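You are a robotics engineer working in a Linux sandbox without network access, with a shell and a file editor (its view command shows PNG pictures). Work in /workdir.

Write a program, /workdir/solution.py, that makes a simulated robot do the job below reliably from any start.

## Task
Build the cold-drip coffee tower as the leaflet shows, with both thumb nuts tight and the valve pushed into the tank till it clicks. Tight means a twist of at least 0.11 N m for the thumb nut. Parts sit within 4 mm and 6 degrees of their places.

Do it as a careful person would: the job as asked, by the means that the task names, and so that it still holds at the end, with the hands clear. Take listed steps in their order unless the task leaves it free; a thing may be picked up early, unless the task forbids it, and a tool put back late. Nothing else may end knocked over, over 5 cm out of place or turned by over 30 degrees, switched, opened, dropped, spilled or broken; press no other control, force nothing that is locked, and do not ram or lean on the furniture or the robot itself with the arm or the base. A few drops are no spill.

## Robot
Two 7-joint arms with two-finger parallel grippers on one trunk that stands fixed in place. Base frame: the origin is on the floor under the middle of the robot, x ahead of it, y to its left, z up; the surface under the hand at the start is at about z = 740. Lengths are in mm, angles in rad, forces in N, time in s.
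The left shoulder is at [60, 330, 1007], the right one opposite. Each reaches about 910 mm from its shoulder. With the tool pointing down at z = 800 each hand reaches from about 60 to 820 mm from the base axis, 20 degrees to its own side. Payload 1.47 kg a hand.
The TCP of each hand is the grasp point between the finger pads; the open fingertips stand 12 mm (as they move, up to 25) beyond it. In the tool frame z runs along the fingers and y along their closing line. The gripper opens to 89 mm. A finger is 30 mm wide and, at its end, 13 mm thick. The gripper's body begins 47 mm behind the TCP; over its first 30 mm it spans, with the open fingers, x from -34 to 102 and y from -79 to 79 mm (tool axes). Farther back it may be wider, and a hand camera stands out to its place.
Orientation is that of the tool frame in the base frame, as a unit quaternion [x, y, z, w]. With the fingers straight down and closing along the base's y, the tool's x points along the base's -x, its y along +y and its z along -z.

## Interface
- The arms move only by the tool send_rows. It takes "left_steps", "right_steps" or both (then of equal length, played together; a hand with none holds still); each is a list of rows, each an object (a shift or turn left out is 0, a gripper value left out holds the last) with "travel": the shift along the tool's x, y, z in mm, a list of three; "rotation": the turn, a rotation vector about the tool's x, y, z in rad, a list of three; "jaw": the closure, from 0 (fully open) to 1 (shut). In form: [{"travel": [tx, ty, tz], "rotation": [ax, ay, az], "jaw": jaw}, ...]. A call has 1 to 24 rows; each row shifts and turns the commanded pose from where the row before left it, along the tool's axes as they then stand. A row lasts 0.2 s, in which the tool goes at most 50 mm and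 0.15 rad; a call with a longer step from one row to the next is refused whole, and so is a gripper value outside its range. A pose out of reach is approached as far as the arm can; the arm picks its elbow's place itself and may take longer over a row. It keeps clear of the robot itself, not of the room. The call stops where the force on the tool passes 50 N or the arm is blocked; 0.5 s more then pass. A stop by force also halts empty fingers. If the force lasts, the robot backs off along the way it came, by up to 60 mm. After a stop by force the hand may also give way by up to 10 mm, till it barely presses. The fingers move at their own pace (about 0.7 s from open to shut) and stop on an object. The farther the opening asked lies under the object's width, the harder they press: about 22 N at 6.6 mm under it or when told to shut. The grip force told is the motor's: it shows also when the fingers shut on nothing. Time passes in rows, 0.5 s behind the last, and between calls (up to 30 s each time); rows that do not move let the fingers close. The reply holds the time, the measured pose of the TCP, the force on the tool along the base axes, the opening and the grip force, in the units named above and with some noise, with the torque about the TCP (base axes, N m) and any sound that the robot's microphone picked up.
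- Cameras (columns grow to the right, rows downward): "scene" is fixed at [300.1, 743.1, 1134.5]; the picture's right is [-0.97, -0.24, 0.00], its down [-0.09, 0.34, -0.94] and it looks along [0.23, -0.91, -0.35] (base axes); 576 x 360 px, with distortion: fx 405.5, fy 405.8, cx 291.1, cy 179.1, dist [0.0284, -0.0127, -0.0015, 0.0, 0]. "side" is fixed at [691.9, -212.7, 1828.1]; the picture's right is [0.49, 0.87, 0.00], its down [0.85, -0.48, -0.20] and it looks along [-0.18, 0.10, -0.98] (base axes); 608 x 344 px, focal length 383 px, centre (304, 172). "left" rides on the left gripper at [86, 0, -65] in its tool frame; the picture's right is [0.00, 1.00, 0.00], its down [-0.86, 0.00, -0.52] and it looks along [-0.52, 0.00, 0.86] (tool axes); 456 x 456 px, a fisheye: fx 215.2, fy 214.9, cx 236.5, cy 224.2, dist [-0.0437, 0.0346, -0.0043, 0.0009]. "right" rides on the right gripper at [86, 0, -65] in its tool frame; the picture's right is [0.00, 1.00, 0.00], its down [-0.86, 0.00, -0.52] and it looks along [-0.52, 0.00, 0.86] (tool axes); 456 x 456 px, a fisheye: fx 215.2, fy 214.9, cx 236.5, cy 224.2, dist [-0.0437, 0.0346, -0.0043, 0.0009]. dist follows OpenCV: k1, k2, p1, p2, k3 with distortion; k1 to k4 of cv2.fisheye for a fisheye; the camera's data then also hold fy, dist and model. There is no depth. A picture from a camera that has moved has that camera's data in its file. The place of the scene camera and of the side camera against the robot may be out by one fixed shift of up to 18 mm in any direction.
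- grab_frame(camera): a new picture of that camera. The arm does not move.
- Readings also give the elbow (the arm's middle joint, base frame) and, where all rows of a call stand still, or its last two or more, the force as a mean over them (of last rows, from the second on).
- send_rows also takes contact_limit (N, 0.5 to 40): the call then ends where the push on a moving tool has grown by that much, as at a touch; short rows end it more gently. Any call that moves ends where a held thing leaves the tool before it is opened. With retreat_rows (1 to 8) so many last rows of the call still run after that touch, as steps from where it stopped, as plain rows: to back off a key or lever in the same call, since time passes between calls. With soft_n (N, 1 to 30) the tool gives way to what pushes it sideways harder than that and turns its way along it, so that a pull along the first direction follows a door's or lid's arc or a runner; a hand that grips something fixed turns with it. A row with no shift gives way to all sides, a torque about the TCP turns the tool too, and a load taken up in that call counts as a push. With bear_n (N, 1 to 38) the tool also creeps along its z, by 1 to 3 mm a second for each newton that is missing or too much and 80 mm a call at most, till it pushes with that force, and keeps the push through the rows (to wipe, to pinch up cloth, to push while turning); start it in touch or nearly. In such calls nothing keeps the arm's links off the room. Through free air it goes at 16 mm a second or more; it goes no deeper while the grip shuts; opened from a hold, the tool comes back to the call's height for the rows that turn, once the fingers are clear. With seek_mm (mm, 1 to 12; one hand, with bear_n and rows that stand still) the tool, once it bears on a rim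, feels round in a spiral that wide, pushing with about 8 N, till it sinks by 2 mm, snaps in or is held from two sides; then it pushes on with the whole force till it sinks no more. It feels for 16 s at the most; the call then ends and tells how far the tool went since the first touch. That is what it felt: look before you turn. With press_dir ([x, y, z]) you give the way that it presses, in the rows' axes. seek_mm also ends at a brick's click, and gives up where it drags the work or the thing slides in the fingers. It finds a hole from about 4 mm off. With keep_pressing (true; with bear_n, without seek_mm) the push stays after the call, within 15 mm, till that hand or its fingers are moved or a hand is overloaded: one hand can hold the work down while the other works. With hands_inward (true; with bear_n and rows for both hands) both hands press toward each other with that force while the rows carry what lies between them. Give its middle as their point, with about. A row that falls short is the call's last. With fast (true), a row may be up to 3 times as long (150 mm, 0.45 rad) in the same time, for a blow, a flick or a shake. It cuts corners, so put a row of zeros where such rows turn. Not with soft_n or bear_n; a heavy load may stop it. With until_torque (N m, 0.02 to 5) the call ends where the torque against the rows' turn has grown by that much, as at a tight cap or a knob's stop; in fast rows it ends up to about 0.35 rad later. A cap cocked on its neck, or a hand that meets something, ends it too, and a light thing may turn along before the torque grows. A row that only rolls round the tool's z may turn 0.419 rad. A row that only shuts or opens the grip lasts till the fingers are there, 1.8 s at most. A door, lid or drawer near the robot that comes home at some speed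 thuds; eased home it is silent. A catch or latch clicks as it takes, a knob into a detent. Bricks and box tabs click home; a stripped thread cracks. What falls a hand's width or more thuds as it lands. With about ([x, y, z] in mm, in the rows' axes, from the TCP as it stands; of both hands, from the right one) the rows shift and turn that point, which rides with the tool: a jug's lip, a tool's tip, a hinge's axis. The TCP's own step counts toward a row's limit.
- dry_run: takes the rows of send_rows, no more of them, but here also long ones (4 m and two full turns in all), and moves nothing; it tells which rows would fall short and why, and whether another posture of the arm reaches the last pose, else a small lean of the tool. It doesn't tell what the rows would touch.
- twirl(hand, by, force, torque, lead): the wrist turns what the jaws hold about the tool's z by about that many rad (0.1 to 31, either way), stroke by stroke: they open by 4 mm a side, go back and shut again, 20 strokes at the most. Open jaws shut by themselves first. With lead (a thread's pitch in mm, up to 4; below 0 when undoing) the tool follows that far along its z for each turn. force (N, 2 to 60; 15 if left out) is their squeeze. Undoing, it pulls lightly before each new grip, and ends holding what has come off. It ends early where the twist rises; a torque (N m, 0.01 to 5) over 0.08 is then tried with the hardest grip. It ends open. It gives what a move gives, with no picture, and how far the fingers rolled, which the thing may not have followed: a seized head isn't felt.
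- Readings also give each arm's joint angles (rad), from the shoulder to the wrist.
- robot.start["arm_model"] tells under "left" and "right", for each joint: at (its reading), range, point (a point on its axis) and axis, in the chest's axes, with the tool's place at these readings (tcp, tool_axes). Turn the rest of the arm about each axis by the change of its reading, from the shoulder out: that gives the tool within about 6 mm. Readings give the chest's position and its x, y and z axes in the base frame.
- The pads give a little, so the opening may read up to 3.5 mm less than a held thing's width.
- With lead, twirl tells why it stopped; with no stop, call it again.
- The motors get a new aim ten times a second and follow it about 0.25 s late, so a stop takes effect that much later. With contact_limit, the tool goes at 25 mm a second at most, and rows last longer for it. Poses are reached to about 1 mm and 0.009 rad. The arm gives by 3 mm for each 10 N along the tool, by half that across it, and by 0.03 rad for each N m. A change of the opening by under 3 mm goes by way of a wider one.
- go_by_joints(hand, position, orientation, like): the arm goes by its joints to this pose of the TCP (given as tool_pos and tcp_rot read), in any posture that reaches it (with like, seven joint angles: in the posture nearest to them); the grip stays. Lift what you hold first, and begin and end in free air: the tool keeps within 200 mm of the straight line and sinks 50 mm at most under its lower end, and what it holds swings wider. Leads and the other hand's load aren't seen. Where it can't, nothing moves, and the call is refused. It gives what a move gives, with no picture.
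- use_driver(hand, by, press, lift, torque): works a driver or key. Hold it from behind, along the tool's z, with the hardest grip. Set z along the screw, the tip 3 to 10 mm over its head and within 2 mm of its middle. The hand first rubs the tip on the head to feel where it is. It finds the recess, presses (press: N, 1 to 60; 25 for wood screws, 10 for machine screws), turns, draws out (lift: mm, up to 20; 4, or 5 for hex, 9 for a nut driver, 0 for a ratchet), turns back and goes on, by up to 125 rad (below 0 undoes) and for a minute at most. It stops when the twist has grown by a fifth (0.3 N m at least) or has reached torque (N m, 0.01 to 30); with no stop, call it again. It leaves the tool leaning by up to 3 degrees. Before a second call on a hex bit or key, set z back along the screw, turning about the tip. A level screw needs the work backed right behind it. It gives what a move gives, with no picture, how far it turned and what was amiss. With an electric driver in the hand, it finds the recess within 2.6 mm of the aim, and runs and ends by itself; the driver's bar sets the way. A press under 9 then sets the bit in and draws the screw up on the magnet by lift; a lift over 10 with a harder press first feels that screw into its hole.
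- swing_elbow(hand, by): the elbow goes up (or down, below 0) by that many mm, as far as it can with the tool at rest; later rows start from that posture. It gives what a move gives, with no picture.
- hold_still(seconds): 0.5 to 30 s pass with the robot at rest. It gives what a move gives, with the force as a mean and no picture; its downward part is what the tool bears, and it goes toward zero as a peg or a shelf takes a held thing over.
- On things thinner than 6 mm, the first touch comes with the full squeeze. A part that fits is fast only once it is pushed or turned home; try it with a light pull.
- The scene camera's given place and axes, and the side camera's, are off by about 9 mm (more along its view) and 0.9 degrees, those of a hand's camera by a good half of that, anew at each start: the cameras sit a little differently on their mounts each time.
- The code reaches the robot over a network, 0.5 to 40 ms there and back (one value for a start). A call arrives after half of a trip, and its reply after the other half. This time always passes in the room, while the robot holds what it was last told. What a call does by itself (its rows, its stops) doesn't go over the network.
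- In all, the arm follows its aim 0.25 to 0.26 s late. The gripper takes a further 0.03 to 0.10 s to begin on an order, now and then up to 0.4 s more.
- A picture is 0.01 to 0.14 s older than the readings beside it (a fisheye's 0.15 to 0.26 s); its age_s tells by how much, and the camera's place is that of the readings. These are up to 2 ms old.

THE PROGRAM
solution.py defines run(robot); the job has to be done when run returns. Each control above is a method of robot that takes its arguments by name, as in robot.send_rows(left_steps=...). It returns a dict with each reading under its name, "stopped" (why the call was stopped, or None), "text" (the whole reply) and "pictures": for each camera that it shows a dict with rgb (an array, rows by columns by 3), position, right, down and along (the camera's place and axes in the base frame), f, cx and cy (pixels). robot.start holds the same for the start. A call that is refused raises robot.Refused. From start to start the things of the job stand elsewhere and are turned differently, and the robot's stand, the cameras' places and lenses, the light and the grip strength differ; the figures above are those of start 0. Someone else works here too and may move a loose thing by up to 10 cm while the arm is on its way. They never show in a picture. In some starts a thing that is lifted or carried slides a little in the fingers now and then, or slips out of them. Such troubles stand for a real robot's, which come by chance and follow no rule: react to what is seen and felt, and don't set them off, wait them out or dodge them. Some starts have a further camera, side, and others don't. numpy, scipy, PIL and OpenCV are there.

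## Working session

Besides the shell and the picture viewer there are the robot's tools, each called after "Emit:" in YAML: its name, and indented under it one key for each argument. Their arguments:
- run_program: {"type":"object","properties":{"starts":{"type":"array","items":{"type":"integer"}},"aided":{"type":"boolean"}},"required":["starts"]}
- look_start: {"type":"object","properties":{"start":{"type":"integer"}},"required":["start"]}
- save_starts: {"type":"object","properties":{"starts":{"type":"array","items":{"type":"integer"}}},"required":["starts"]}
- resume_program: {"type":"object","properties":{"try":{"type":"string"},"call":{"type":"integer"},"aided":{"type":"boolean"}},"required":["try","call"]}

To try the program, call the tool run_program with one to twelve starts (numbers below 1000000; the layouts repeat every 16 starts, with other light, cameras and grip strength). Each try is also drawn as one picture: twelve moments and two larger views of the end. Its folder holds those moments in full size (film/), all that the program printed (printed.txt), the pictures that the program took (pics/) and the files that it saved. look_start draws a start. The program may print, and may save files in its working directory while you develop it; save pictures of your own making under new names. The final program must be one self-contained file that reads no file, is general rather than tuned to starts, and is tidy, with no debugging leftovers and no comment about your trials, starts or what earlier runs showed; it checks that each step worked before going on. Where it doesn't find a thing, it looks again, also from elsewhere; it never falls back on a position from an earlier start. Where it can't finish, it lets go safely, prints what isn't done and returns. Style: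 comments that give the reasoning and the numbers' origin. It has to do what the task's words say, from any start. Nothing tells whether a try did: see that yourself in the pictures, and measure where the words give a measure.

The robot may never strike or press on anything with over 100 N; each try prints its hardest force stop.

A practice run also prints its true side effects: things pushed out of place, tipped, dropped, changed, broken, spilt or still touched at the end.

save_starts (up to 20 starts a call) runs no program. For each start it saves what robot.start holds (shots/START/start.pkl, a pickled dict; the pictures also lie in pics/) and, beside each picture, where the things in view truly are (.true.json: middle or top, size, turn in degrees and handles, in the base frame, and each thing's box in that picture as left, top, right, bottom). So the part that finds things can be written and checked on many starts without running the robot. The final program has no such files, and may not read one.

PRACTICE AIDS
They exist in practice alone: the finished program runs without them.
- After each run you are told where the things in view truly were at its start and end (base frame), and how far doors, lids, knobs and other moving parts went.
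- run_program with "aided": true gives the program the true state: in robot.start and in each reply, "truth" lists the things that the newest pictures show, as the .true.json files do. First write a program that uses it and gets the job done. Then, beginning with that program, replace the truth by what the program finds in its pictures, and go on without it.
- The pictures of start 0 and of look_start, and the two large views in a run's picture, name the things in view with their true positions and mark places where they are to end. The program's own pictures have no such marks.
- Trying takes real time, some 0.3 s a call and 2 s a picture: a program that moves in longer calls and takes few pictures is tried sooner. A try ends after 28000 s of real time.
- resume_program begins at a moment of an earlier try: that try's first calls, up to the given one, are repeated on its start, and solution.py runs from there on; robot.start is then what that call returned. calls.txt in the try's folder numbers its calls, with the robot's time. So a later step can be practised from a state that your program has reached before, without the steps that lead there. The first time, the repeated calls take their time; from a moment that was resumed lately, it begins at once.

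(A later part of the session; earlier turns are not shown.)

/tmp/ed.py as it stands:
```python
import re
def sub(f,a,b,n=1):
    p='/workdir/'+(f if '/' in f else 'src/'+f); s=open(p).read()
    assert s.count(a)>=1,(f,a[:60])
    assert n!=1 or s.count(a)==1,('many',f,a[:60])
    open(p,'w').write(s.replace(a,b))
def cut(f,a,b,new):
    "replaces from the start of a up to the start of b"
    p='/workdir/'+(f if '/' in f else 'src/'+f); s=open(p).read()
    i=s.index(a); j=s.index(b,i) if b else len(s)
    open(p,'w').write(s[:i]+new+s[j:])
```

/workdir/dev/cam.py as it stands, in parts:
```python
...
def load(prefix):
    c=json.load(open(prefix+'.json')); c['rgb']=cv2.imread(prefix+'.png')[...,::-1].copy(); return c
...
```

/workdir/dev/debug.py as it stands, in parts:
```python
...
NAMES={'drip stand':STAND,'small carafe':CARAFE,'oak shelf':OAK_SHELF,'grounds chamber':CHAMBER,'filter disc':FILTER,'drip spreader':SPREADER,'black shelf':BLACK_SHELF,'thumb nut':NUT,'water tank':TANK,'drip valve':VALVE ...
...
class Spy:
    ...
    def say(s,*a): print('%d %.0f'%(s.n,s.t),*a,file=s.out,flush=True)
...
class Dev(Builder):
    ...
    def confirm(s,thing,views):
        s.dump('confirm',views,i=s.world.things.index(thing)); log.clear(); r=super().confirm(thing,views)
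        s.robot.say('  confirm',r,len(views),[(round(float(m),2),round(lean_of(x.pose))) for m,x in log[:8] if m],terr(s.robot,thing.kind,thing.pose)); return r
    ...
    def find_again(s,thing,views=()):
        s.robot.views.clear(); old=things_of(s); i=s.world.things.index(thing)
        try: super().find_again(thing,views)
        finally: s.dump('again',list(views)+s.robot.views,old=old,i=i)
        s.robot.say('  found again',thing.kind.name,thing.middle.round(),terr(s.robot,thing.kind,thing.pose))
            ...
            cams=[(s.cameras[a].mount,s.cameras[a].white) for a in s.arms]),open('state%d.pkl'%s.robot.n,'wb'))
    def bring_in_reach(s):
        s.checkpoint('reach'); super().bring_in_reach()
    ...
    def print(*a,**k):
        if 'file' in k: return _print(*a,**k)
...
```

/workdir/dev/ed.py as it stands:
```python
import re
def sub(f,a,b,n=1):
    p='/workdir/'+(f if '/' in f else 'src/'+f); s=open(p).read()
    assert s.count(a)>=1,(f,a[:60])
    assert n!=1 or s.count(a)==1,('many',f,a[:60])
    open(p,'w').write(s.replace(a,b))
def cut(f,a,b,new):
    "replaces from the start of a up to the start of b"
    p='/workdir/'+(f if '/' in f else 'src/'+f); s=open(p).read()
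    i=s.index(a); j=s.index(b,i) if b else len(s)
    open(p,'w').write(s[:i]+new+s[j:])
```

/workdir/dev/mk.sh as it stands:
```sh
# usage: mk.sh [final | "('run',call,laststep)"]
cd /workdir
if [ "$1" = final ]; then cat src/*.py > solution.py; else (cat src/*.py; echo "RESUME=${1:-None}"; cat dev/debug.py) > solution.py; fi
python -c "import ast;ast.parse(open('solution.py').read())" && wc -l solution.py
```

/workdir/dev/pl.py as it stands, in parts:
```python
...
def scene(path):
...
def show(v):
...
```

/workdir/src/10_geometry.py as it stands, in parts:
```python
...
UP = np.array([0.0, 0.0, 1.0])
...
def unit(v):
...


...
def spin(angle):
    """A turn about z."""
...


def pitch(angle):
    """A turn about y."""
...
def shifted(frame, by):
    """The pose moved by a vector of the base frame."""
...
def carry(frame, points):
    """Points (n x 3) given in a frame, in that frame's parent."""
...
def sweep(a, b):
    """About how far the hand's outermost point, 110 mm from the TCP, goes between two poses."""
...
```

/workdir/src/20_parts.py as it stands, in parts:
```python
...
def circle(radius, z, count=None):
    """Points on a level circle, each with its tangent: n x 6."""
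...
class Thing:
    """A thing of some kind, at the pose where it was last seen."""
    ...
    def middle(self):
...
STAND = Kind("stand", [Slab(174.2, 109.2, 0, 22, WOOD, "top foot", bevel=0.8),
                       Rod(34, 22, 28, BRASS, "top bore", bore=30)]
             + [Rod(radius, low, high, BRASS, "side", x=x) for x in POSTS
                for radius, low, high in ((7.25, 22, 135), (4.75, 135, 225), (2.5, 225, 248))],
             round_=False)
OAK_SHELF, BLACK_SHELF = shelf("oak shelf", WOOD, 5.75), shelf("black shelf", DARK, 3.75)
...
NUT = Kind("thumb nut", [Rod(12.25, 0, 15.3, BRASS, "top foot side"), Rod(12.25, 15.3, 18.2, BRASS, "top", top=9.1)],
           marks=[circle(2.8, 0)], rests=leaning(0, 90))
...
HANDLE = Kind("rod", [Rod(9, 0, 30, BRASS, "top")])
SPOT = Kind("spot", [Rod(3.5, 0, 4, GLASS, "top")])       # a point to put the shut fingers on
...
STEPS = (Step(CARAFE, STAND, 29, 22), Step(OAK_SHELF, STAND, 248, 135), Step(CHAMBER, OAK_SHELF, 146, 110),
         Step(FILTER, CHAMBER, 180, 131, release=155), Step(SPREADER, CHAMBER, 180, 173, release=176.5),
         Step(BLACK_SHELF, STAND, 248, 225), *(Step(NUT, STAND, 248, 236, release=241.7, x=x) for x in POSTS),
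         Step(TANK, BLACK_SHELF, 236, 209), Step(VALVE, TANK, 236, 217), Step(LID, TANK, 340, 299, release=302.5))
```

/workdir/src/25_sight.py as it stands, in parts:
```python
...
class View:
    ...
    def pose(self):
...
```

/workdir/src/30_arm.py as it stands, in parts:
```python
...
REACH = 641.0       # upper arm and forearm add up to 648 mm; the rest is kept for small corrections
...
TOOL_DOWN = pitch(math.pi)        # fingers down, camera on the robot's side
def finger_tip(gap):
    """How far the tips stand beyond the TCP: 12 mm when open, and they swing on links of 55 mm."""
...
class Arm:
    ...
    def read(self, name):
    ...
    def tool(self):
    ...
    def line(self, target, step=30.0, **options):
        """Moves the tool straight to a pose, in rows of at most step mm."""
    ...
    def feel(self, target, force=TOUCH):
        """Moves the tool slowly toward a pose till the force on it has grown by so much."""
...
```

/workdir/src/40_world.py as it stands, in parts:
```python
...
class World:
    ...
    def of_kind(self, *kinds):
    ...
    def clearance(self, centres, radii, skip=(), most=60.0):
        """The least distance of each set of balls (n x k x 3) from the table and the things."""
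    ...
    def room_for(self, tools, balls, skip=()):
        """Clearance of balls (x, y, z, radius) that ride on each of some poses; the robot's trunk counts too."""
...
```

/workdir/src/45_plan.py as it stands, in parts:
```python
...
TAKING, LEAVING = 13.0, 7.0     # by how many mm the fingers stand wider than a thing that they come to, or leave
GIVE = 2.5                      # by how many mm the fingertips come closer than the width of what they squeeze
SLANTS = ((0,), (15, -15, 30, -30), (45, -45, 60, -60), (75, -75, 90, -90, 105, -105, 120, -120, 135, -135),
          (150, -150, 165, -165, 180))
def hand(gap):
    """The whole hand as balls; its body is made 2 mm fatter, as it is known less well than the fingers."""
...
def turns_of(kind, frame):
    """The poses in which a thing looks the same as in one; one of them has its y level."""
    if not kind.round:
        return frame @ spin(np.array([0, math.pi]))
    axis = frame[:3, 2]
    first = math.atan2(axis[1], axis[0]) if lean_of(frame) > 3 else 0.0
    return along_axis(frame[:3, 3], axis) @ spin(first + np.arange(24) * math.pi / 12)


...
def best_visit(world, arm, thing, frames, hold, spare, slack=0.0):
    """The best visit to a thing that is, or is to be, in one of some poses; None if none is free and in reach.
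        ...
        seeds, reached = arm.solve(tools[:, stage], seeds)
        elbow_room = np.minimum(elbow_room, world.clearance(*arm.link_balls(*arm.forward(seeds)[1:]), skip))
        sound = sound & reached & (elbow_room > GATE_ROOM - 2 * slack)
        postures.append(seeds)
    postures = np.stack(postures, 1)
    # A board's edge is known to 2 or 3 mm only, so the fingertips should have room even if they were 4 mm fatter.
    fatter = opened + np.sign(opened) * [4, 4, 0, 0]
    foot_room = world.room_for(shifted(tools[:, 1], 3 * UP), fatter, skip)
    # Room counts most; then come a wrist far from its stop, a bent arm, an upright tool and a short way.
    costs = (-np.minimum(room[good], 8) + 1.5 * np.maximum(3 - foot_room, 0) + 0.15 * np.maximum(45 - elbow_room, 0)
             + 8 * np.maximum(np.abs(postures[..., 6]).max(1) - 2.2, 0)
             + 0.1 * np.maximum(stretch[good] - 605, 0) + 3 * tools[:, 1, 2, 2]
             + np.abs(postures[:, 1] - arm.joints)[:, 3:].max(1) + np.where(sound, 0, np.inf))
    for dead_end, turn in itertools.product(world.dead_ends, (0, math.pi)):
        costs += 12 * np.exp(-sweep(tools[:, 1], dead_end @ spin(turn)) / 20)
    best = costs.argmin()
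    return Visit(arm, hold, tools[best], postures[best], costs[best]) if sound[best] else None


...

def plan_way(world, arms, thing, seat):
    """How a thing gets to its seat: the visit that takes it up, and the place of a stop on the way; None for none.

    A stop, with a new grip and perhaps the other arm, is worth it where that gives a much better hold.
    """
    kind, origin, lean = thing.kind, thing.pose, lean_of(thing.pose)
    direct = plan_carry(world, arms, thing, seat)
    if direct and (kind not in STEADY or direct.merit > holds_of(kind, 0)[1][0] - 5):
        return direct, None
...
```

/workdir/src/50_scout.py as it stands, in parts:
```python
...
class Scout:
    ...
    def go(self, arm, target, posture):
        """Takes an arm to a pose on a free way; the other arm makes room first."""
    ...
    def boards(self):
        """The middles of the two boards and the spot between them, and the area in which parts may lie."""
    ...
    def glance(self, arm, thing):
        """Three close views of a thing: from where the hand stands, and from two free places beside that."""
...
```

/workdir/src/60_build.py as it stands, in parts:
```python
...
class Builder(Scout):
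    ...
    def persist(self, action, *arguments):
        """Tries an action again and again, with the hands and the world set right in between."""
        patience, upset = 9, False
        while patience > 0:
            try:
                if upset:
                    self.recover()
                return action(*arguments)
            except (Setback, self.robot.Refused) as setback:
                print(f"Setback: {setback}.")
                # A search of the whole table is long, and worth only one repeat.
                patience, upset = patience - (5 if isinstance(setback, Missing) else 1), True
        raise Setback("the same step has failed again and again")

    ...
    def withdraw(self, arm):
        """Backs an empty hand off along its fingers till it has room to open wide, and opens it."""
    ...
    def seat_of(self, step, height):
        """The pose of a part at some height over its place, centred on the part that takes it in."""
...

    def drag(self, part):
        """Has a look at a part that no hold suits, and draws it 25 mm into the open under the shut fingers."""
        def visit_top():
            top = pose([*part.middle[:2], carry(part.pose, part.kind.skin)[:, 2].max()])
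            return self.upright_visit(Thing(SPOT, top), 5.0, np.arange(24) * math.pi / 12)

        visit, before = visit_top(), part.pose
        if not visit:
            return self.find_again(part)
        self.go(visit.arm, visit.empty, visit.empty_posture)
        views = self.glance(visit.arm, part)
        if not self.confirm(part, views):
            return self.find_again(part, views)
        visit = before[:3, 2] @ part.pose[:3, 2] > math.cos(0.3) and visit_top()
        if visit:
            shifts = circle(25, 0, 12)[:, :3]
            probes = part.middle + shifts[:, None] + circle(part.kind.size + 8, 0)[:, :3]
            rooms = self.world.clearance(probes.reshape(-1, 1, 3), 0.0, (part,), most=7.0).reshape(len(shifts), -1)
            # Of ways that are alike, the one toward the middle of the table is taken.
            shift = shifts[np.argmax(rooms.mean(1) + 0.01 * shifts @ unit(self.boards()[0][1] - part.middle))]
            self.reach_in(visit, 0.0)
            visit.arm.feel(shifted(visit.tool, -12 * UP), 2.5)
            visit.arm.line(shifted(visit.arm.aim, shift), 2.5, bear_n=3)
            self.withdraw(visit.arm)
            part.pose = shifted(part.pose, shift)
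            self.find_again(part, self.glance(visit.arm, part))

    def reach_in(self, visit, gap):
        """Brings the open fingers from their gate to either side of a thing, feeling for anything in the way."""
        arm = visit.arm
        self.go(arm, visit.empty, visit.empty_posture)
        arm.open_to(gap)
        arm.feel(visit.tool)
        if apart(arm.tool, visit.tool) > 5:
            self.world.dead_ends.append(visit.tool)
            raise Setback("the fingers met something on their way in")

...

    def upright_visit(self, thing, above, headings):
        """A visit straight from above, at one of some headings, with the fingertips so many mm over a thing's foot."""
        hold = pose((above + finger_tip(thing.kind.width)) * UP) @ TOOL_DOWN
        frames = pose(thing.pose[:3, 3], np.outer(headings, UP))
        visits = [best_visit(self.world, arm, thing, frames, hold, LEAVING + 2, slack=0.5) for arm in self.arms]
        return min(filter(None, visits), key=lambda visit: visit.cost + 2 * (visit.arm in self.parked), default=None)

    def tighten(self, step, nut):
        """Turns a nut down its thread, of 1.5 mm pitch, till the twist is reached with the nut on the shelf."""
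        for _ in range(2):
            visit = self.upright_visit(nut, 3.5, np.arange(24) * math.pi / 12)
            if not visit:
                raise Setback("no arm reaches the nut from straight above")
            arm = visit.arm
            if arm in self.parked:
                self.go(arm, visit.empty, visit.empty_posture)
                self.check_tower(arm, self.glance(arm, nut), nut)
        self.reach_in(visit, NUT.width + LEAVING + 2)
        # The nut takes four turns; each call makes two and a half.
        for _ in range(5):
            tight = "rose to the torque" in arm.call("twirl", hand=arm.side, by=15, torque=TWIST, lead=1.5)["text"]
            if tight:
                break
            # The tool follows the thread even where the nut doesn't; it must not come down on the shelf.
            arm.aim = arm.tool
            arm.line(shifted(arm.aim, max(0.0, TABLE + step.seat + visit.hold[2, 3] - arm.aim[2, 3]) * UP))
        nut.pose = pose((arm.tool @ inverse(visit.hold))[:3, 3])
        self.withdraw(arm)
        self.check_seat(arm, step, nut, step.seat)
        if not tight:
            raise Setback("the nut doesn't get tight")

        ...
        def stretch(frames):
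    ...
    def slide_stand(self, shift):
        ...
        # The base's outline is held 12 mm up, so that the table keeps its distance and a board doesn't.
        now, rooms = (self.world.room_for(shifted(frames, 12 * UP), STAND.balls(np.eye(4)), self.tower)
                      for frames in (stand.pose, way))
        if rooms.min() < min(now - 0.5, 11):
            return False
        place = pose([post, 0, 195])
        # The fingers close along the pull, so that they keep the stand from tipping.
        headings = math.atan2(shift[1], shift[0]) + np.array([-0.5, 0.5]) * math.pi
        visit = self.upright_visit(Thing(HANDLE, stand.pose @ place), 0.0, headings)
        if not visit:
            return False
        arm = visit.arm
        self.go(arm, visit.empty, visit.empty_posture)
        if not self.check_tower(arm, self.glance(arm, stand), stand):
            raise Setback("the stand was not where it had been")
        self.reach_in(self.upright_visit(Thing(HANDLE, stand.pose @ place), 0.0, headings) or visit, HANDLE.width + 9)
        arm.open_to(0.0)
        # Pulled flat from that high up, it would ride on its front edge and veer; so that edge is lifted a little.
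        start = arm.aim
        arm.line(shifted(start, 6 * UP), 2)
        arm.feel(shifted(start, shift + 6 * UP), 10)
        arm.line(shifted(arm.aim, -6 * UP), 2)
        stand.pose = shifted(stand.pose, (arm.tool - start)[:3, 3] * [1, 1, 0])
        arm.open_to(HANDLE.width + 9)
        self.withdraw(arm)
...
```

```bash
cd /workdir; cp -r src dev/src_v2; cat > /tmp/e1.py <<'E'
exec(open('/workdir/dev/ed.py').read())
cut('60_build.py','    def drag(self, part):','    def reach_in(','''    def top_visit(self, part):
        """A visit of the shut fingertips to the top of a part, as upright as room and reach allow."""
        skin = carry(part.pose, part.kind.skin)
        top = skin[:, 2].max()
        # Pressed a little inside its highest edge, a part that leans on something is also tipped level.
        spot = 0.75 * skin[skin[:, 2] > top - 3].mean(0) + 0.25 * part.middle
        visits = (self.visit_from_above(Thing(SPOT, pose([*spot[:2], top])), 5.0, ALL_ROUND, slant)
                  for slant in (0, 15, -15, 30, -30, 45, -45, 60))
        return next(filter(None, visits), None)

    def drag(self, part):
        """Has a look at a part that no hold suits, and draws it a little into the open under the shut fingers."""
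        visit, before = self.top_visit(part), part.pose
        if not visit:
            return self.find_again(part)
        self.go(visit.arm, visit.empty, visit.empty_posture)
        views = self.glance(visit.arm, part)
        if not self.confirm(part, views):
            return self.find_again(part, views)
        visit = before[:3, 2] @ part.pose[:3, 2] > math.cos(0.3) and self.top_visit(part)
        if visit:
            arm, shift = visit.arm, way_into_open(self.world, visit, part)
            self.reach_in(visit, 0.0)
            arm.feel(shifted(visit.tool, -25 * UP), 2.5)
            arm.line(shifted(arm.aim, shift), 2.5, bear_n=3, press_dir=(-UP @ arm.aim[:3, :3]).tolist())
            self.withdraw(arm)
            self.world.dead_ends.clear()
            part.pose = shifted(part.pose, shift)
            self.find_again(part, self.glance(arm, part))

''')
cut('60_build.py','    def upright_visit(','    def tighten(','''    def visit_from_above(self, thing, above, headings, slant=0):
        """A visit at one of some headings, with the fingertips so many mm over a thing's foot.

        Where the hand is pitched by slant degrees, this goes for the lower corner of the fingertips.
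        """
        tip = 13.0 * np.sign(slant), 0, -finger_tip(thing.kind.width)
        hold = pose(above * UP) @ pitch(math.radians(slant)) @ TOOL_DOWN @ pose(tip)
        frames = pose(thing.pose[:3, 3], np.outer(headings, UP))
        visits = [best_visit(self.world, arm, thing, frames, hold, LEAVING + 2, slack=0.5) for arm in self.arms]
        return min(filter(None, visits), key=lambda visit: visit.cost + 2 * (visit.arm in self.parked), default=None)

''')
sub('60_build.py','self.upright_visit(nut, 3.5, np.arange(24) * math.pi / 12)','self.visit_from_above(nut, 3.5, ALL_ROUND)')
sub('60_build.py','visit = self.upright_visit(Thing(HANDLE','visit = self.visit_from_above(Thing(HANDLE')
sub('60_build.py','''        self.reach_in(self.upright_visit(Thing(HANDLE, stand.pose @ place), 0.0, headings) or visit, HANDLE.width + 9)
''','''        visit = self.visit_from_above(Thing(HANDLE, stand.pose @ place), 0.0, headings) or visit
        self.reach_in(visit, HANDLE.width + 9)
''')
sub('45_plan.py','''SLANTS = (''','''ALL_ROUND = np.arange(24) * math.pi / 12
SLANTS = (''')
sub('45_plan.py','spin(first + np.arange(24) * math.pi / 12)','spin(first + ALL_ROUND)')
cut('45_plan.py','''    # Room counts most;''','''    best = costs.argmin()''','''    # A grasp that has failed once is put last, and one that has failed twice isn't tried again.
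    failed = sum(np.exp(-sweep(tools[:, 1], dead_end @ spin(turn)) / 20)
                 for dead_end in world.dead_ends for turn in (0, math.pi))
    sound &= failed < 1.5
    # Room counts most; then come a wrist far from its stop, a bent arm, an upright tool and a short way.
    costs = (-np.minimum(room[good], 8) + 1.5 * np.maximum(3 - foot_room, 0) + 0.15 * np.maximum(45 - elbow_room, 0)
             + 8 * np.maximum(np.abs(postures[..., 6]).max(1) - 2.2, 0)
             + 0.1 * np.maximum(stretch[good] - 605, 0) + 3 * tools[:, 1, 2, 2]
             + np.abs(postures[:, 1] - arm.joints)[:, 3:].max(1) + 12 * failed + np.where(sound, 0, np.inf))
''')
sub('45_plan.py','''def plan_way(world''','''def way_into_open(world, visit, thing):
    """The shift, of about a thing's own width, that gains it most room when the fingers of a visit draw it along."""
    shifts = circle(20 + 0.4 * thing.kind.size, 0, 12)[:, :3]
    probes = thing.middle + shifts[:, None] + circle(thing.kind.size + 8, 0)[:, :3]
    rooms = world.clearance(probes.reshape(-1, 1, 3), 0.0, (thing,), most=7.0).reshape(len(shifts), -1).mean(1)
    ends = pose(shifts - 5 * UP) @ visit.tool
    free = (world.room_for(ends, hand(0.0), (thing,)) > 1) & (visit.arm.stretch(ends) < REACH)
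    # Of ways that are alike, the one toward where both arms reach best is taken.
    homeward = unit(shifts) @ unit([world.front + 100, 0, thing.middle[2]] - thing.middle)
    return shifts[np.argmax(rooms + 0.5 * homeward + 10 * free)] * free.any()


def plan_way(world''')
sub('60_build.py','patience, upset = 9, False','patience, upset = 12, False')
sub('60_build.py','(5 if isinstance(setback, Missing) else 1)','(6 if isinstance(setback, Missing) else 1)')
E
python /tmp/e1.py && grep -n "upright_visit" src/*.py dev/debug.py; bash dev/mk.sh; export OMP_NUM_THREADS=1 OPENBLAS_NUM_THREADS=1; head -c 600 dev/dd.py; cat > /tmp/t139.py <<'E'
exec(open('/workdir/dev/pl.py').read())
b=scene('039_start139/state1.pkl')
nut=[t for t in b.world.of_kind(NUT) if t not in b.tower][0]
step=STEPS[7]
def sim(b,part,step):
  for k in range(8):
    t0=time.time(); v,stop=plan_way(b.world,b.arms,part,b.seat_of(step,step.release))
    print(part.middle,show(v),stop is not None,'%.0f s'%(time.time()-t0))
    if v and v.cost<-3: break
    if v: b.world.dead_ends.append(v.tool); continue
    t0=time.time(); v=b.top_visit(part); print('   top',show(v),'%.0f s'%(time.time()-t0))
    if not v: break
    s=way_into_open(b.world,v,part); print('   shift',s); part.pose=shifted(part.pose,s); b.world.dead_ends.clear()
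sim(b,nut,step)
W=pickle.load(open('/tmp/w141.pkl','rb'))
b.world.things=[Thing(NAMES[n] if n in NAMES else [k for k in NAMES.values() if k.name==n][0],p) for n,p in W]; b.tower=b.world.of_kind(STAND); b.world.dead_ends=[]
b.world.front=b.boards()[1][0]+50
for t in b.world.things: print(t.kind.name,t.middle)
sim(b,b.world.of_kind(BLACK_SHELF)[0],STEPS[5])
E
timeout 550 python /tmp/t139.py
```

```text
2384 solution.py
"loads dumps of the dev build"
exec(open('/workdir/dev/t14.py').read().split("if __name__")[0])
def undump(path):
    d=pickle.load(open(path if path[0]=='/' else '/workdir/runs/'+path,'rb')); cams={}; views=[]
    for r in d['views']:
        p=dict(r['pic']); p['rgb']=cv2.imdecode(p['rgb'],1)
        cam=cams.setdefault(r['side'],Camera(p))
        if r['white'] is not None: cam.mount,cam.white=r['mount'],r['white']
        v=View(cam,p,r['tool'],r['gap']); v.truth=r['truth']; v.side=r['side']; v.load=r['load'] and Thing(NAMES[r['load'][0]],r['load'][1]); views.append(v)
    for v in views: [ 558.31 -107.59  753.49] left slant -60 roll 0 hold [-21.56   0.    19.95] cost 2.3 merit -1.2 stretch 596 q [ 0.43  0.81  0.16  0.86  0.45  1.56 -2.22] False 22 s
[ 558.31 -107.59  753.49] left slant -60 roll 0 hold [-21.56   0.    19.95] cost 14.3 merit -13.2 stretch 596 q [ 0.43  0.81  0.16  0.86  0.45  1.56 -2.22] False 20 s
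[ 558.31 -107.59  753.49] left slant 60 roll 0 hold [21.56  0.   11.95] cost 13.5 merit -3.0 stretch 591 q [0.49 0.78 0.04 0.87 0.53 1.58 0.91] True 35 s
[ 558.31 -107.59  753.49] none False 90 s
   top right slant -30 roll 0 hold [-1.11  0.   32.92] cost -8.9 merit 0.0 stretch 472 q [ 0.62  0.49 -0.02  1.88 -0.66  0.93 -1.06] 0 s
   shift [25.21  6.76  0.  ]
[ 583.52 -100.83  753.49] left slant 60 roll 0 hold [21.56  0.    8.95] cost 2.7 merit 4.3 stretch 608 q [0.48 1.   0.05 1.09 0.55 1.21 0.67] True 34 s
[ 583.52 -100.83  753.49] left slant 60 roll 0 hold [21.56  0.    8.95] cost 14.7 merit -7.7 stretch 608 q [0.48 1.   0.05 1.09 0.55 1.21 0.67] True 32 s
[ 583.52 -100.83  753.49] left slant 75 roll 0 hold [24.05  0.    6.94] cost 5.6 merit 1.2 stretch 569 q [ 0.58  0.65 -0.01  1.08  0.37  1.33  0.93] True 39 s
[ 583.52 -100.83  753.49] left slant 75 roll 0 hold [24.05  0.    6.94] cost 17.6 merit -10.8 stretch 569 q [ 0.58  0.65 -0.01  1.08  0.37  1.33  0.93] True 39 s
glassware board [ 629.51 -430.43  762.  ]
shelf board [626.83  86.16 750.  ]
stand [ 586.85 -180.72  864.  ]
leaflet [ 890.64 -169.35  872.03]
scrap tray [683.91 406.65 755.  ]
black shelf [768.14  82.71 764.1 ]
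[768.14  82.71 764.1 ] none False 5 s
   top left slant 15 roll 0 hold [-6.16  0.   32.25] cost -8.6 merit 0.0 stretch 604 q [ 0.32  0.91  0.02  1.14  0.05  0.83 -0.22] 0 s
   shift [-53.72 -14.39   0.  ]
[714.42  68.32 764.1 ] none False 5 s
   top left slant -0 roll 0 hold [-0.    0.   29.73] cost -8.9 merit 0.0 stretch 615 q [ 0.36  0.93  0.06  1.04 -0.05  1.17 -1.68] 0 s
   shift [-14.39 -53.72   0.  ]
[700.03  14.6  764.1 ] none False 5 s
   top left slant -0 roll 0 hold [-0.    0.   29.73] cost -7.9 merit 0.0 stretch 624 q [ 0.44  0.99  0.05  0.94 -0.05  1.22 -1.61] 0 s
   shift [-53.72 -14.39   0.  ]
[646.31   0.21 764.1 ] none False 6 s
   top left slant -0 roll 0 hold [-0.    0.   29.73] cost -10.3 merit 0.0 stretch 584 q [ 0.48  0.79  0.07  1.29 -0.06  1.06 -1.8 ] 0 s
   shift [-53.72  14.39   0.  ]
[592.59  14.6  764.1 ] left slant -0 roll -11 hold [-0.    2.87 20.44] cost -8.3 merit 2.8 stretch 608 q [ 0.46  0.91  0.05  1.09  0.08  1.39 -1.12] True 6 s
```

```bash
cd /workdir; cat >> /tmp/e2.py <<'E'
exec(open('/workdir/dev/ed.py').read())
sub('dev/debug.py','''    def bring_in_reach(s):''','''    def visit_from_above(s,thing,above,headings,slant=0):
        if FORCE and thing.kind is SPOT and abs(slant)<30: return None
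        v=super().visit_from_above(thing,above,headings,slant)
        if v and thing.kind is SPOT: s.robot.say('  top visit',v.arm.side,slant,v.tool[:3,3],v.tool[:3,2])
        return v
    def bring_in_reach(s):''')
E
python /tmp/e2.py; grep -n "==" runs/038_start129/log.txt | head -30; grep -n "==" runs/038_start126/log.txt | head -12; ls runs | grep 038
```

```text
23:111 197 == reach
24:111 197 == carafe
34:149 271 == reach
35:149 271 == oak shelf
45:215 368 == grounds chamber
55:253 431 == filter disc
65:291 504 == drip spreader
75:329 564 == black shelf
85:392 656 == thumb nut
95:438 726 == tighten
104:456 896 == thumb nut
117:517 1001 == thumb nut
139:593 1163 == tighten
149:612 1336 == water tank
160:651 1411 == drip valve
172:691 1480 == tank lid
23:111 201 == reach
24:111 201 == carafe
34:149 263 == reach
35:149 263 == oak shelf
47:188 331 == grounds chamber
58:226 395 == filter disc
74:268 458 == drip spreader
90:311 528 == black shelf
109:394 658 == thumb nut
121:438 731 == tighten
130:456 902 == thumb nut
148:524 1014 == tighten
038_start106
038_start115
038_start126
038_start127
038_start128
038_start129
038_start130
038_start131
038_start132
038_start133
038_start134
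038_start135Traceback (most recent call last):
  File "/tmp/e2.py", line 21, in <module>
    sub('60_build.py','''        self.check_tower(arm, views, self.host_of(step))
    ~~~^^^^^^^^^^^^^^^^^^^^^^^^^^^^^^^^^^^^^^^^^^^^^^^^^^^^^^^^^^^^^^^^^^^^^^^^^^
            others, results''','''        # A shelf hides most of what is under it, so the part itself has to help in telling where the tower stands.
            ^^^^^^^^^^^^^^^^^^^^^^^^^^^^^^^^^^^^^^^^^^^^^^^^^^^^^^^^^^^^^^^^^^^^^^^^^^^^^^^^^^^^^^^^^^^^^^^^^^^^^^^^^^^^^^^^^^^^^^^^^^^^^^^^^^^^^^^^^
            self.check_tower(arm, views, self.host_of(step), self.tower[:len(self.done) + 1] + [part])
            ^^^^^^^^^^^^^^^^^^^^^^^^^^^^^^^^^^^^^^^^^^^^^^^^^^^^^^^^^^^^^^^^^^^^^^^^^^^^^^^^^^^^^^^^^^
            others, results''')
            ^^^^^^^^^^^^^^^^^^^
  File "<string>", line 4, in sub
AssertionError: ('60_build.py', '        self.check_tower(arm, views, self.host_of(step))\n   ')
```

```bash
cd /workdir; head -24 /tmp/e2.py | cut -c1-170; echo ======; diff -r dev/src_v2 src | grep -v "^---" | cut -c1-150
```

```text
exec(open('/workdir/dev/ed.py').read())
cut('50_scout.py','    def check_tower(self','    def check_stand(self','''    def check_tower(self, arm, views, host, tower=None):
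        """Measures the tower's place anew, and that of one part within its play. Tells if it is about where it was."""
        tower = tower or self.tower
        stand, loose = tower[0], [thing for thing in self.world.things if thing not in tower]
        mark, seen = find_tower(tower, views, loose)
        # Close views show little of it, too little to be believed alone when they say that it has been moved.
        if mark < SURE or sweep(stand.pose, seen.pose) > 7 and len(views) < 4:
            views = self.high_ring(seen.middle if mark > SURE else stand.middle, arm)
            mark, seen = find_tower(tower, views, loose)
        if mark < SURE:
            raise Setback("the tower isn't to be seen about where it stood")
        stayed, move = sweep(stand.pose, seen.pose) < 12, seen.pose @ inverse(stand.pose)
        for thing in tower:
            thing.pose = move @ thing.pose
        if host is not stand:
            fit([host], views, self.world.things, (1, 1, 0.3, 0.01, 0.01, 0.01), reaches=(1.5, 1.2, 1))
        return stayed

''')
sub('60_build.py','''        self.check_tower(arm, views, self.host_of(step))
        others, results''','''        # A shelf hides most of what is under it, so the part itself has to help in telling where the tower stands.
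        self.check_tower(arm, views, self.host_of(step), self.tower[:len(self.done) + 1] + [part])
        others, results''')
======
diff -r dev/src_v2/45_plan.py src/45_plan.py
7a8
> ALL_ROUND = np.arange(24) * math.pi / 12
60c61
<     return along_axis(frame[:3, 3], axis) @ spin(first + np.arange(24) * math.pi / 12)
>     return along_axis(frame[:3, 3], axis) @ spin(first + ALL_ROUND)
111a113,116
>     # A grasp that has failed once is put last, and one that has failed twice isn't tried again.
>     failed = sum(np.exp(-sweep(tools[:, 1], dead_end @ spin(turn)) / 20)
>                  for dead_end in world.dead_ends for turn in (0, math.pi))
>     sound &= failed < 1.5
116,118c121
<              + np.abs(postures[:, 1] - arm.joints)[:, 3:].max(1) + np.where(sound, 0, np.inf))
<     for dead_end, turn in itertools.product(world.dead_ends, (0, math.pi)):
<         costs += 12 * np.exp(-sweep(tools[:, 1], dead_end @ spin(turn)) / 20)
>              + np.abs(postures[:, 1] - arm.joints)[:, 3:].max(1) + 12 * failed + np.where(sound, 0, np.inf))
176a180,191
> 
> 
> def way_into_open(world, visit, thing):
>     """The shift, of about a thing's own width, that gains it most room when the fingers of a visit draw it along."""
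>     shifts = circle(20 + 0.4 * thing.kind.size, 0, 12)[:, :3]
>     probes = thing.middle + shifts[:, None] + circle(thing.kind.size + 8, 0)[:, :3]
>     rooms = world.clearance(probes.reshape(-1, 1, 3), 0.0, (thing,), most=7.0).reshape(len(shifts), -1).mean(1)
>     ends = pose(shifts - 5 * UP) @ visit.tool
>     free = (world.room_for(ends, hand(0.0), (thing,)) > 1) & (visit.arm.stretch(ends) < REACH)
>     # Of ways that are alike, the one toward where both arms reach best is taken.
>     homeward = unit(shifts) @ unit([world.front + 100, 0, thing.middle[2]] - thing.middle)
>     return shifts[np.argmax(rooms + 0.5 * homeward + 10 * free)] * free.any()
diff -r dev/src_v2/60_build.py src/60_build.py
49c49
<         patience, upset = 9, False
>         patience, upset = 12, False
58c58
<                 patience, upset = patience - (5 if isinstance(setback, Missing) else 1), True
>                 patience, upset = patience - (6 if isinstance(setback, Missing) else 1), True
130,134c130,138
<     def drag(self, part):
<         """Has a look at a part that no hold suits, and draws it 25 mm into the open under the shut fingers."""
<         def visit_top():
<             top = pose([*part.middle[:2], carry(part.pose, part.kind.skin)[:, 2].max()])
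<             return self.upright_visit(Thing(SPOT, top), 5.0, np.arange(24) * math.pi / 12)
>     def top_visit(self, part):
>         """A visit of the shut fingertips to the top of a part, as upright as room and reach allow."""
>         skin = carry(part.pose, part.kind.skin)
>         top = skin[:, 2].max()
>         # Pressed a little inside its highest edge, a part that leans on something is also tipped level.
>         spot = 0.75 * skin[skin[:, 2] > top - 3].mean(0) + 0.25 * part.middle
>         visits = (self.visit_from_above(Thing(SPOT, pose([*spot[:2], top])), 5.0, ALL_ROUND, slant)
>                   for slant in (0, 15, -15, 30, -30, 45, -45, 60))
>         return next(filter(None, visits), None)
136c140,142
<         visit, before = visit_top(), part.pose
>     def drag(self, part):
>         """Has a look at a part that no hold suits, and draws it a little into the open under the shut fingers."""
>         visit, before = self.top_visit(part), part.pose
143c149
<         visit = before[:3, 2] @ part.pose[:3, 2] > math.cos(0.3) and visit_top()
>         visit = before[:3, 2] @ part.pose[:3, 2] > math.cos(0.3) and self.top_visit(part)
145,149c151
<             shifts = circle(25, 0, 12)[:, :3]
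<             probes = part.middle + shifts[:, None] + circle(part.kind.size + 8, 0)[:, :3]
<             rooms = self.world.clearance(probes.reshape(-1, 1, 3), 0.0, (part,), most=7.0).reshape(len(shifts), -1)
<             # Of ways that are alike, the one toward the middle of the table is taken.
<             shift = shifts[np.argmax(rooms.mean(1) + 0.01 * shifts @ unit(self.boards()[0][1] - part.middle))]
>             arm, shift = visit.arm, way_into_open(self.world, visit, part)
151,153c153,156
<             visit.arm.feel(shifted(visit.tool, -12 * UP), 2.5)
<             visit.arm.line(shifted(visit.arm.aim, shift), 2.5, bear_n=3)
<             self.withdraw(visit.arm)
>             arm.feel(shifted(visit.tool, -25 * UP), 2.5)
>             arm.line(shifted(arm.aim, shift), 2.5, bear_n=3, press_dir=(-UP @ arm.aim[:3, :3]).tolist())
>             self.withdraw(arm)
>             self.world.dead_ends.clear()
155c158
<             self.find_again(part, self.glance(visit.arm, part))
>             self.find_again(part, self.glance(arm, part))
324,326c327,333
<     def upright_visit(self, thing, above, headings):
<         """A visit straight from above, at one of some headings, with the fingertips so many mm over a thing's foot."""
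<         hold = pose((above + finger_tip(thing.kind.width)) * UP) @ TOOL_DOWN
>     def visit_from_above(self, thing, above, headings, slant=0):
>         """A visit at one of some headings, with the fingertips so many mm over a thing's foot.
> 
>         Where the hand is pitched by slant degrees, this goes for the lower corner of the fingertips.
>         """
>         tip = 13.0 * np.sign(slant), 0, -finger_tip(thing.kind.width)
>         hold = pose(above * UP) @ pitch(math.radians(slant)) @ TOOL_DOWN @ pose(tip)
334c341
<             visit = self.upright_visit(nut, 3.5, np.arange(24) * math.pi / 12)
>             visit = self.visit_from_above(nut, 3.5, ALL_ROUND)
385c392
<         visit = self.upright_visit(Thing(HANDLE, stand.pose @ place), 0.0, headings)
>         visit = self.visit_from_above(Thing(HANDLE, stand.pose @ place), 0.0, headings)
392c399,400
<         self.reach_in(self.upright_visit(Thing(HANDLE, stand.pose @ place), 0.0, headings) or visit, HANDLE.width + 9)
>         visit = self.visit_from_above(Thing(HANDLE, stand.pose @ place), 0.0, headings) or visit
>         self.reach_in(visit, HANDLE.width + 9)
```

```bash
cd /workdir; rm /tmp/e*.py; python - <<'E'
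exec(open('/workdir/dev/ed.py').read())
sub('dev/debug.py','''    def bring_in_reach(s):''','''    def visit_from_above(s,thing,above,headings,slant=0):
        if FORCE and thing.kind is SPOT and abs(slant)<30: return None
        v=super().visit_from_above(thing,above,headings,slant)
        if v and thing.kind is SPOT: s.robot.say('  top visit',v.arm.side,slant,v.tool[:3,3],v.tool[:3,2])
        return v
    def bring_in_reach(s):''')
E
bash dev/mk.sh "('038_start126',311,7,('black shelf','thumb nut'))"
```

```text
2389 solution.py
```

Emit:
resume_program:
  try: "038_start126"
  call: 311
  aided: true

```text
start 126: the program ran to its end; ended at 1006 s after 201 calls; force stops 0; side effects: none; picture: runs/040_start126/film.png
truly, at the start (base frame, mm): drip stand middle [561.0, -211.0, 864.0], turned -93.0 degrees; small carafe middle [477.0, -511.0, 785.0], turned 150.0 degrees; oak shelf middle [640.0, 45.0, 765.0], turned -90.0 degrees; grounds chamber middle [556.0, -367.0, 783.0], turned -31.0 degrees; filter disc middle [499.0, -671.0, 759.0], turned -100.0 degrees; drip spreader middle [620.0, -582.0, 756.0], turned -56.0 degrees; black shelf middle [735.0, 45.0, 765.0], turned -90.0 degrees; water tank middle [735.0, -299.0, 788.0], turned 111.0 degrees; tank lid middle [556.0, 32.0, 756.0], turned 43.0 degrees; thumb nut middle [495.0, 151.0, 757.0], turned -124.0 degrees; thumb nut middle [554.0, 179.0, 749.0], turned -98.0 degrees; drip valve middle [685.0, -545.0, 809.0], turned -90.0 degrees; shelf board middle [625.0, 45.0, 750.0], turned -90.0 degrees
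truly, at the end (base frame, mm): drip stand middle [562.0, -210.0, 864.0], turned -92.0 degrees; small carafe middle [562.0, -209.0, 799.0], turned -164.0 degrees; oak shelf middle [563.0, -209.0, 880.0], turned -92.0 degrees; grounds chamber middle [563.0, -210.0, 885.0], turned -15.0 degrees; filter disc middle [563.0, -210.0, 890.0], turned -86.0 degrees; drip spreader middle [563.0, -209.0, 921.0], turned -26.0 degrees; black shelf middle [563.0, -209.0, 970.0], turned -92.0 degrees; water tank middle [735.0, -299.0, 788.0], turned 111.0 degrees; tank lid middle [548.0, 26.0, 756.0], turned 40.0 degrees; thumb nut middle [493.0, 148.0, 757.0], turned -127.0 degrees; thumb nut middle [565.0, -144.0, 985.0], turned 138.0 degrees; drip valve middle [685.0, -545.0, 809.0], turned -90.0 degrees
Looking for the black shelf again.
Looking for the thumb nut again.
Not done: thumb nut, water tank, drip valve, tank lid.
sim 1006 real 559 cpu 29
```

```bash
cd /workdir; cut -c1-220 runs/040_start126/log.txt
```

```text
314 0 == black shelf
314 0   top visit right 30 [733.   44.5 803.9] [ 0.5 -0.  -0.9]
316 539     astray right [ 0.91  0.99 -0.51  1.27  0.2   0.53  0.55] [ 0.64  0.92 -0.13  1.27 -0.36  0.54  0.86] 1.7
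324 546   confirm True 3 [(0.5, 0), (0.53, 1), (0.5, 0)] err [-0.1 -0.1  0.5] tilt 0/0 yaw -0.0
324 546   top visit right 30 [733.8  44.9 803.9] [ 0.5 -0.  -0.9]
325 549     astray right [ 0.92  1.   -0.54  1.26  0.22  0.53  0.55] [ 0.64  0.92 -0.13  1.26 -0.36  0.55  0.86] 1.6
328 554   met stopped in row 7 (right hand): the force on the tool changed by as much as was asked; the  [0.1 0.2 7.3] [-0.1 -0.1 -0. ] F [-0.7, 0.5, 0.3] [0.02, -0.02, 0.0] gap 0.1 way 7
339 571 ## Looking for the black shelf again.
341 579     elbow right [ 0.54 -0.99 -0.54  2.15 -0.46  1.87 -0.97] [-0.35 -0.74 -0.14  2.18 -0.09  1.69 -1.51] -> [ 0.16 -0.83 -0.4   2.17 -0.3   1.76 -1.22] 1207.7 1239.4 plan 1259 tool [0.6 0.5 0.5] 1.2 s 
348 595   found again black shelf [700.   7. 766.] err [-0.4  1.2  1.3] tilt 15/21 yaw -0.2
348 595 dragged [734.1  44.5 765.5] [699.6   7.2 766.3]
351 604     elbow left [ 0.18 -0.84 -0.41  2.16 -0.3   1.76 -1.21] [-0.35 -0.74 -0.14  2.18 -0.09  1.69 -1.51] -> [-0.14 -0.76 -0.25  2.17 -0.17  1.71 -1.4 ] 1240.7 1253.7 plan 1259 tool [-0.2  0.1  0. ] 1.1 s 
352 609     astray right [ 0.86  0.97 -0.47  1.21  0.31  0.81 -1.16] [ 0.55  0.92  0.01  1.21 -0.21  0.8  -0.9 ] 2.0
360 618   confirm True 3 [(0.42, 22), (0.42, 22), (0.29, 0), (0.27, 0)] err [ 0.3 -0.1  0.3] tilt 22/21 yaw -0.6
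362 629     elbow right [ 1.05  0.98 -0.68  1.36  0.49  0.68 -1.22] [ 0.58  0.84 -0.01  1.37 -0.34  0.64 -0.76] -> [ 0.77  0.86 -0.27  1.38 -0.05  0.62 -0.93] 1137.2 1161.3 plan 1164 tool [-0.8  0.  -0.7] 1.2 s 
369 638     elbow right [ 1.15  0.85 -0.81  1.56  0.56  0.67 -0.55] [ 0.89  0.71 -0.45  1.59  0.12  0.59 -0.29] -> [ 0.95  0.73 -0.53  1.58  0.22  0.6  -0.35] 1175.1 1192.1 plan 1199 tool [-0.2  0.5 -0.9] 1.1 s 
371 639   confirm True 6 [(0.44, 22), (0.44, 22), (0.28, 0), (0.27, 0)] err [ 0.3 -0.1  0.3] tilt 22/21 yaw -0.5
371 639   grasp right slant -0 roll 0 hold [-26.    0.   23.7] cost -8.6 [ 1.   0.7 -0.5  1.6  0.2  0.6 -0.4]
376 648   held gap 57.9
385 662   grip change [0. 0. 0.] [0. 0. 0.] c 0.48 err [ 0.5 -0.5  0.5] tilt 0/1 yaw -0.4 | prior err [ 0.5 -0.5  0.5] tilt 0/1 yaw -0.4
385 662   tower True 3  c 0.40 err [ 0.  -0.7 -0. ] tilt 0/0 yaw -0.2 | host err [ 0.  -0.7 -0. ] tilt 0/0 yaw -0.2
388 668   let go: off plan [0.1 0.4 0.1] pokes [225.1]
399 680   tower True 3  c 0.37 err [ 0.3 -0.2 -0. ] tilt 0/0 yaw -0.1 | host err [ 0.3 -0.2 -0. ] tilt 0/0 yaw -0.1
399 680   seat c 0.36 err [ 0.4 -0.6  0.1] tilt 0/0 yaw -0.1 z 224.6 cpu 17
399 680 == thumb nut
399 680   top visit right 30 [495.2 150.9 799.1] [ 0.   0.5 -0.9]
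408 695   confirm True 3 [(0.26, 0), (0.27, 1), (0.51, 0), (0.24, 180)] err [-0.  -0.3  0.1] tilt 0/0
408 695   top visit right 30 [493.  146.5 799.1] [ 0.   0.5 -0.9]
409 698     astray right [ 1.22  0.65 -0.56  1.78  1.19  0.73 -1.66] [ 0.61  0.57  0.17  1.84  0.69  0.47 -1.41] 1.4
412 702   met stopped in row 3 (right hand): the force on the tool changed by as much as was asked; the  [-0.4 -0.  20.5] [-0.1 -0.3  0.1] F [0.6, -0.6, -0.7] [-0.04, 0.01, 0.0] gap 0.1 way 7
423 714 ## Looking for the thumb nut again.
423 714   found again thumb nut [493. 147. 757.] err [ 0.1 -0.7  0.1] tilt 0/0
423 714 dragged [495.2 152.  757.1] [493.1 147.3 757.1]
425 723     elbow right [ 0.53 -0.97 -0.53  2.14 -0.45  1.87 -0.99] [-0.35 -0.74 -0.14  2.18 -0.09  1.69 -1.51] -> [ 0.08 -0.81 -0.36  2.16 -0.26  1.74 -1.27] 1212.0 1248.1 plan 1259 tool [0.6 0.5 0.6] 1.1 s 
434 736   confirm True 3 [(0.43, 0), (0.43, 1), (0.45, 0), (0.22, 180)] err [-0.5  0.8  0.1] tilt 0/0
434 736   grasp left slant -0 roll 0 hold [ 5.   0.  26.4] cost -10.3 [ 0.3  0.3 -0.1  2.1  0.   0.7 -0.6]
439 745   held gap 24.9
439 745   set down [538.2 135.  748. ]
442 748   grip change [0. 0. 0.] [0. 0. 0.] c 0.21 err [ 0.5 -0.3  0.1] tilt 0/0 | prior err [ 0.5 -0.3  0.1] tilt 0/0
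444 752   let go: off plan [ 0.6  0.  -0.1] pokes [7.9]
457 775   confirm True 3 [(0.48, 0), (0.49, 0), (0.47, 0), (0.23, 180)] err [-0.2 -0.1  0.1] tilt 0/0
457 775   grasp right slant -0 roll 0 hold [-0.   0.  26.4] cost -10.2 [ 1.2  1.  -0.8  1.3  0.7  1.2 -0.9]
459 779     elbow right [ 1.17  0.97 -0.67  1.2   0.59  1.16 -1.61] [ 0.74  0.85  0.05  1.23 -0.04  1.06 -1.3 ] -> [ 0.95  0.87 -0.28  1.22  0.24  1.08 -1.44] 1138.8 1157.9 plan 1161 tool [-0.2  0.3  0.2] 1.1 s 
463 785   held gap 24.6
473 800   grip change [0. 0. 0.] [0. 0. 0.] c 0.37 err [-0.5 -0.5  0.2] tilt 0/0 | prior err [-0.5 -0.5  0.2] tilt 0/0
473 800   tower True 3  c 0.36 err [ 0.2 -0.2 -0. ] tilt 0/0 yaw -0.3 | host err [ 0.2 -0.2 -0. ] tilt 0/0 yaw -0.3
477 810   felt grip [0. 0. 0.] [248.0]
480 814   let go: off plan [-0.1 -0.  -0.1] pokes [241.6]
491 827   tower True 3  c 0.44 err [ 0.1 -0.5 -0. ] tilt 0/0 yaw -0.4 | host err [ 0.1 -0.5 -0. ] tilt 0/0 yaw -0.4
491 827   seat c 0.43 err [ 0.2 -0.8  0.5] tilt 1/0 z 242.4 cpu 28
491 827 == tighten
495 883     twirl fingers rolled: 14.992
497 942     twirl fingers rolled: 14.992
499 987     twirl fingers rolled: 8.098
499 987     twirl stopped: the twist at the wrist rose to the torque asked for
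507 999     astray right [-0.58  0.09  0.99  1.78 -0.05  1.3   1.18] [ 1.69  0.54 -1.64  1.76  0.57  1.45  0.72] 0.8
509 1000   tower True 3  c 0.40 err [ 0.2  0.1 -0. ] tilt 0/0 yaw -0.3 | host err [ 0.2  0.1 -0. ] tilt 0/0 yaw -0.3
509 1000   seat c 0.43 err [-0.1 -0.6 -0.7] tilt 2/0 z 235.2 cpu 29
509 1000   nut err [-0.1 -0.6 -0.7] tilt 2/0 z 235.2
512 1006 ## Not done: thumb nut, water tank, drip valve, tank lid.
```

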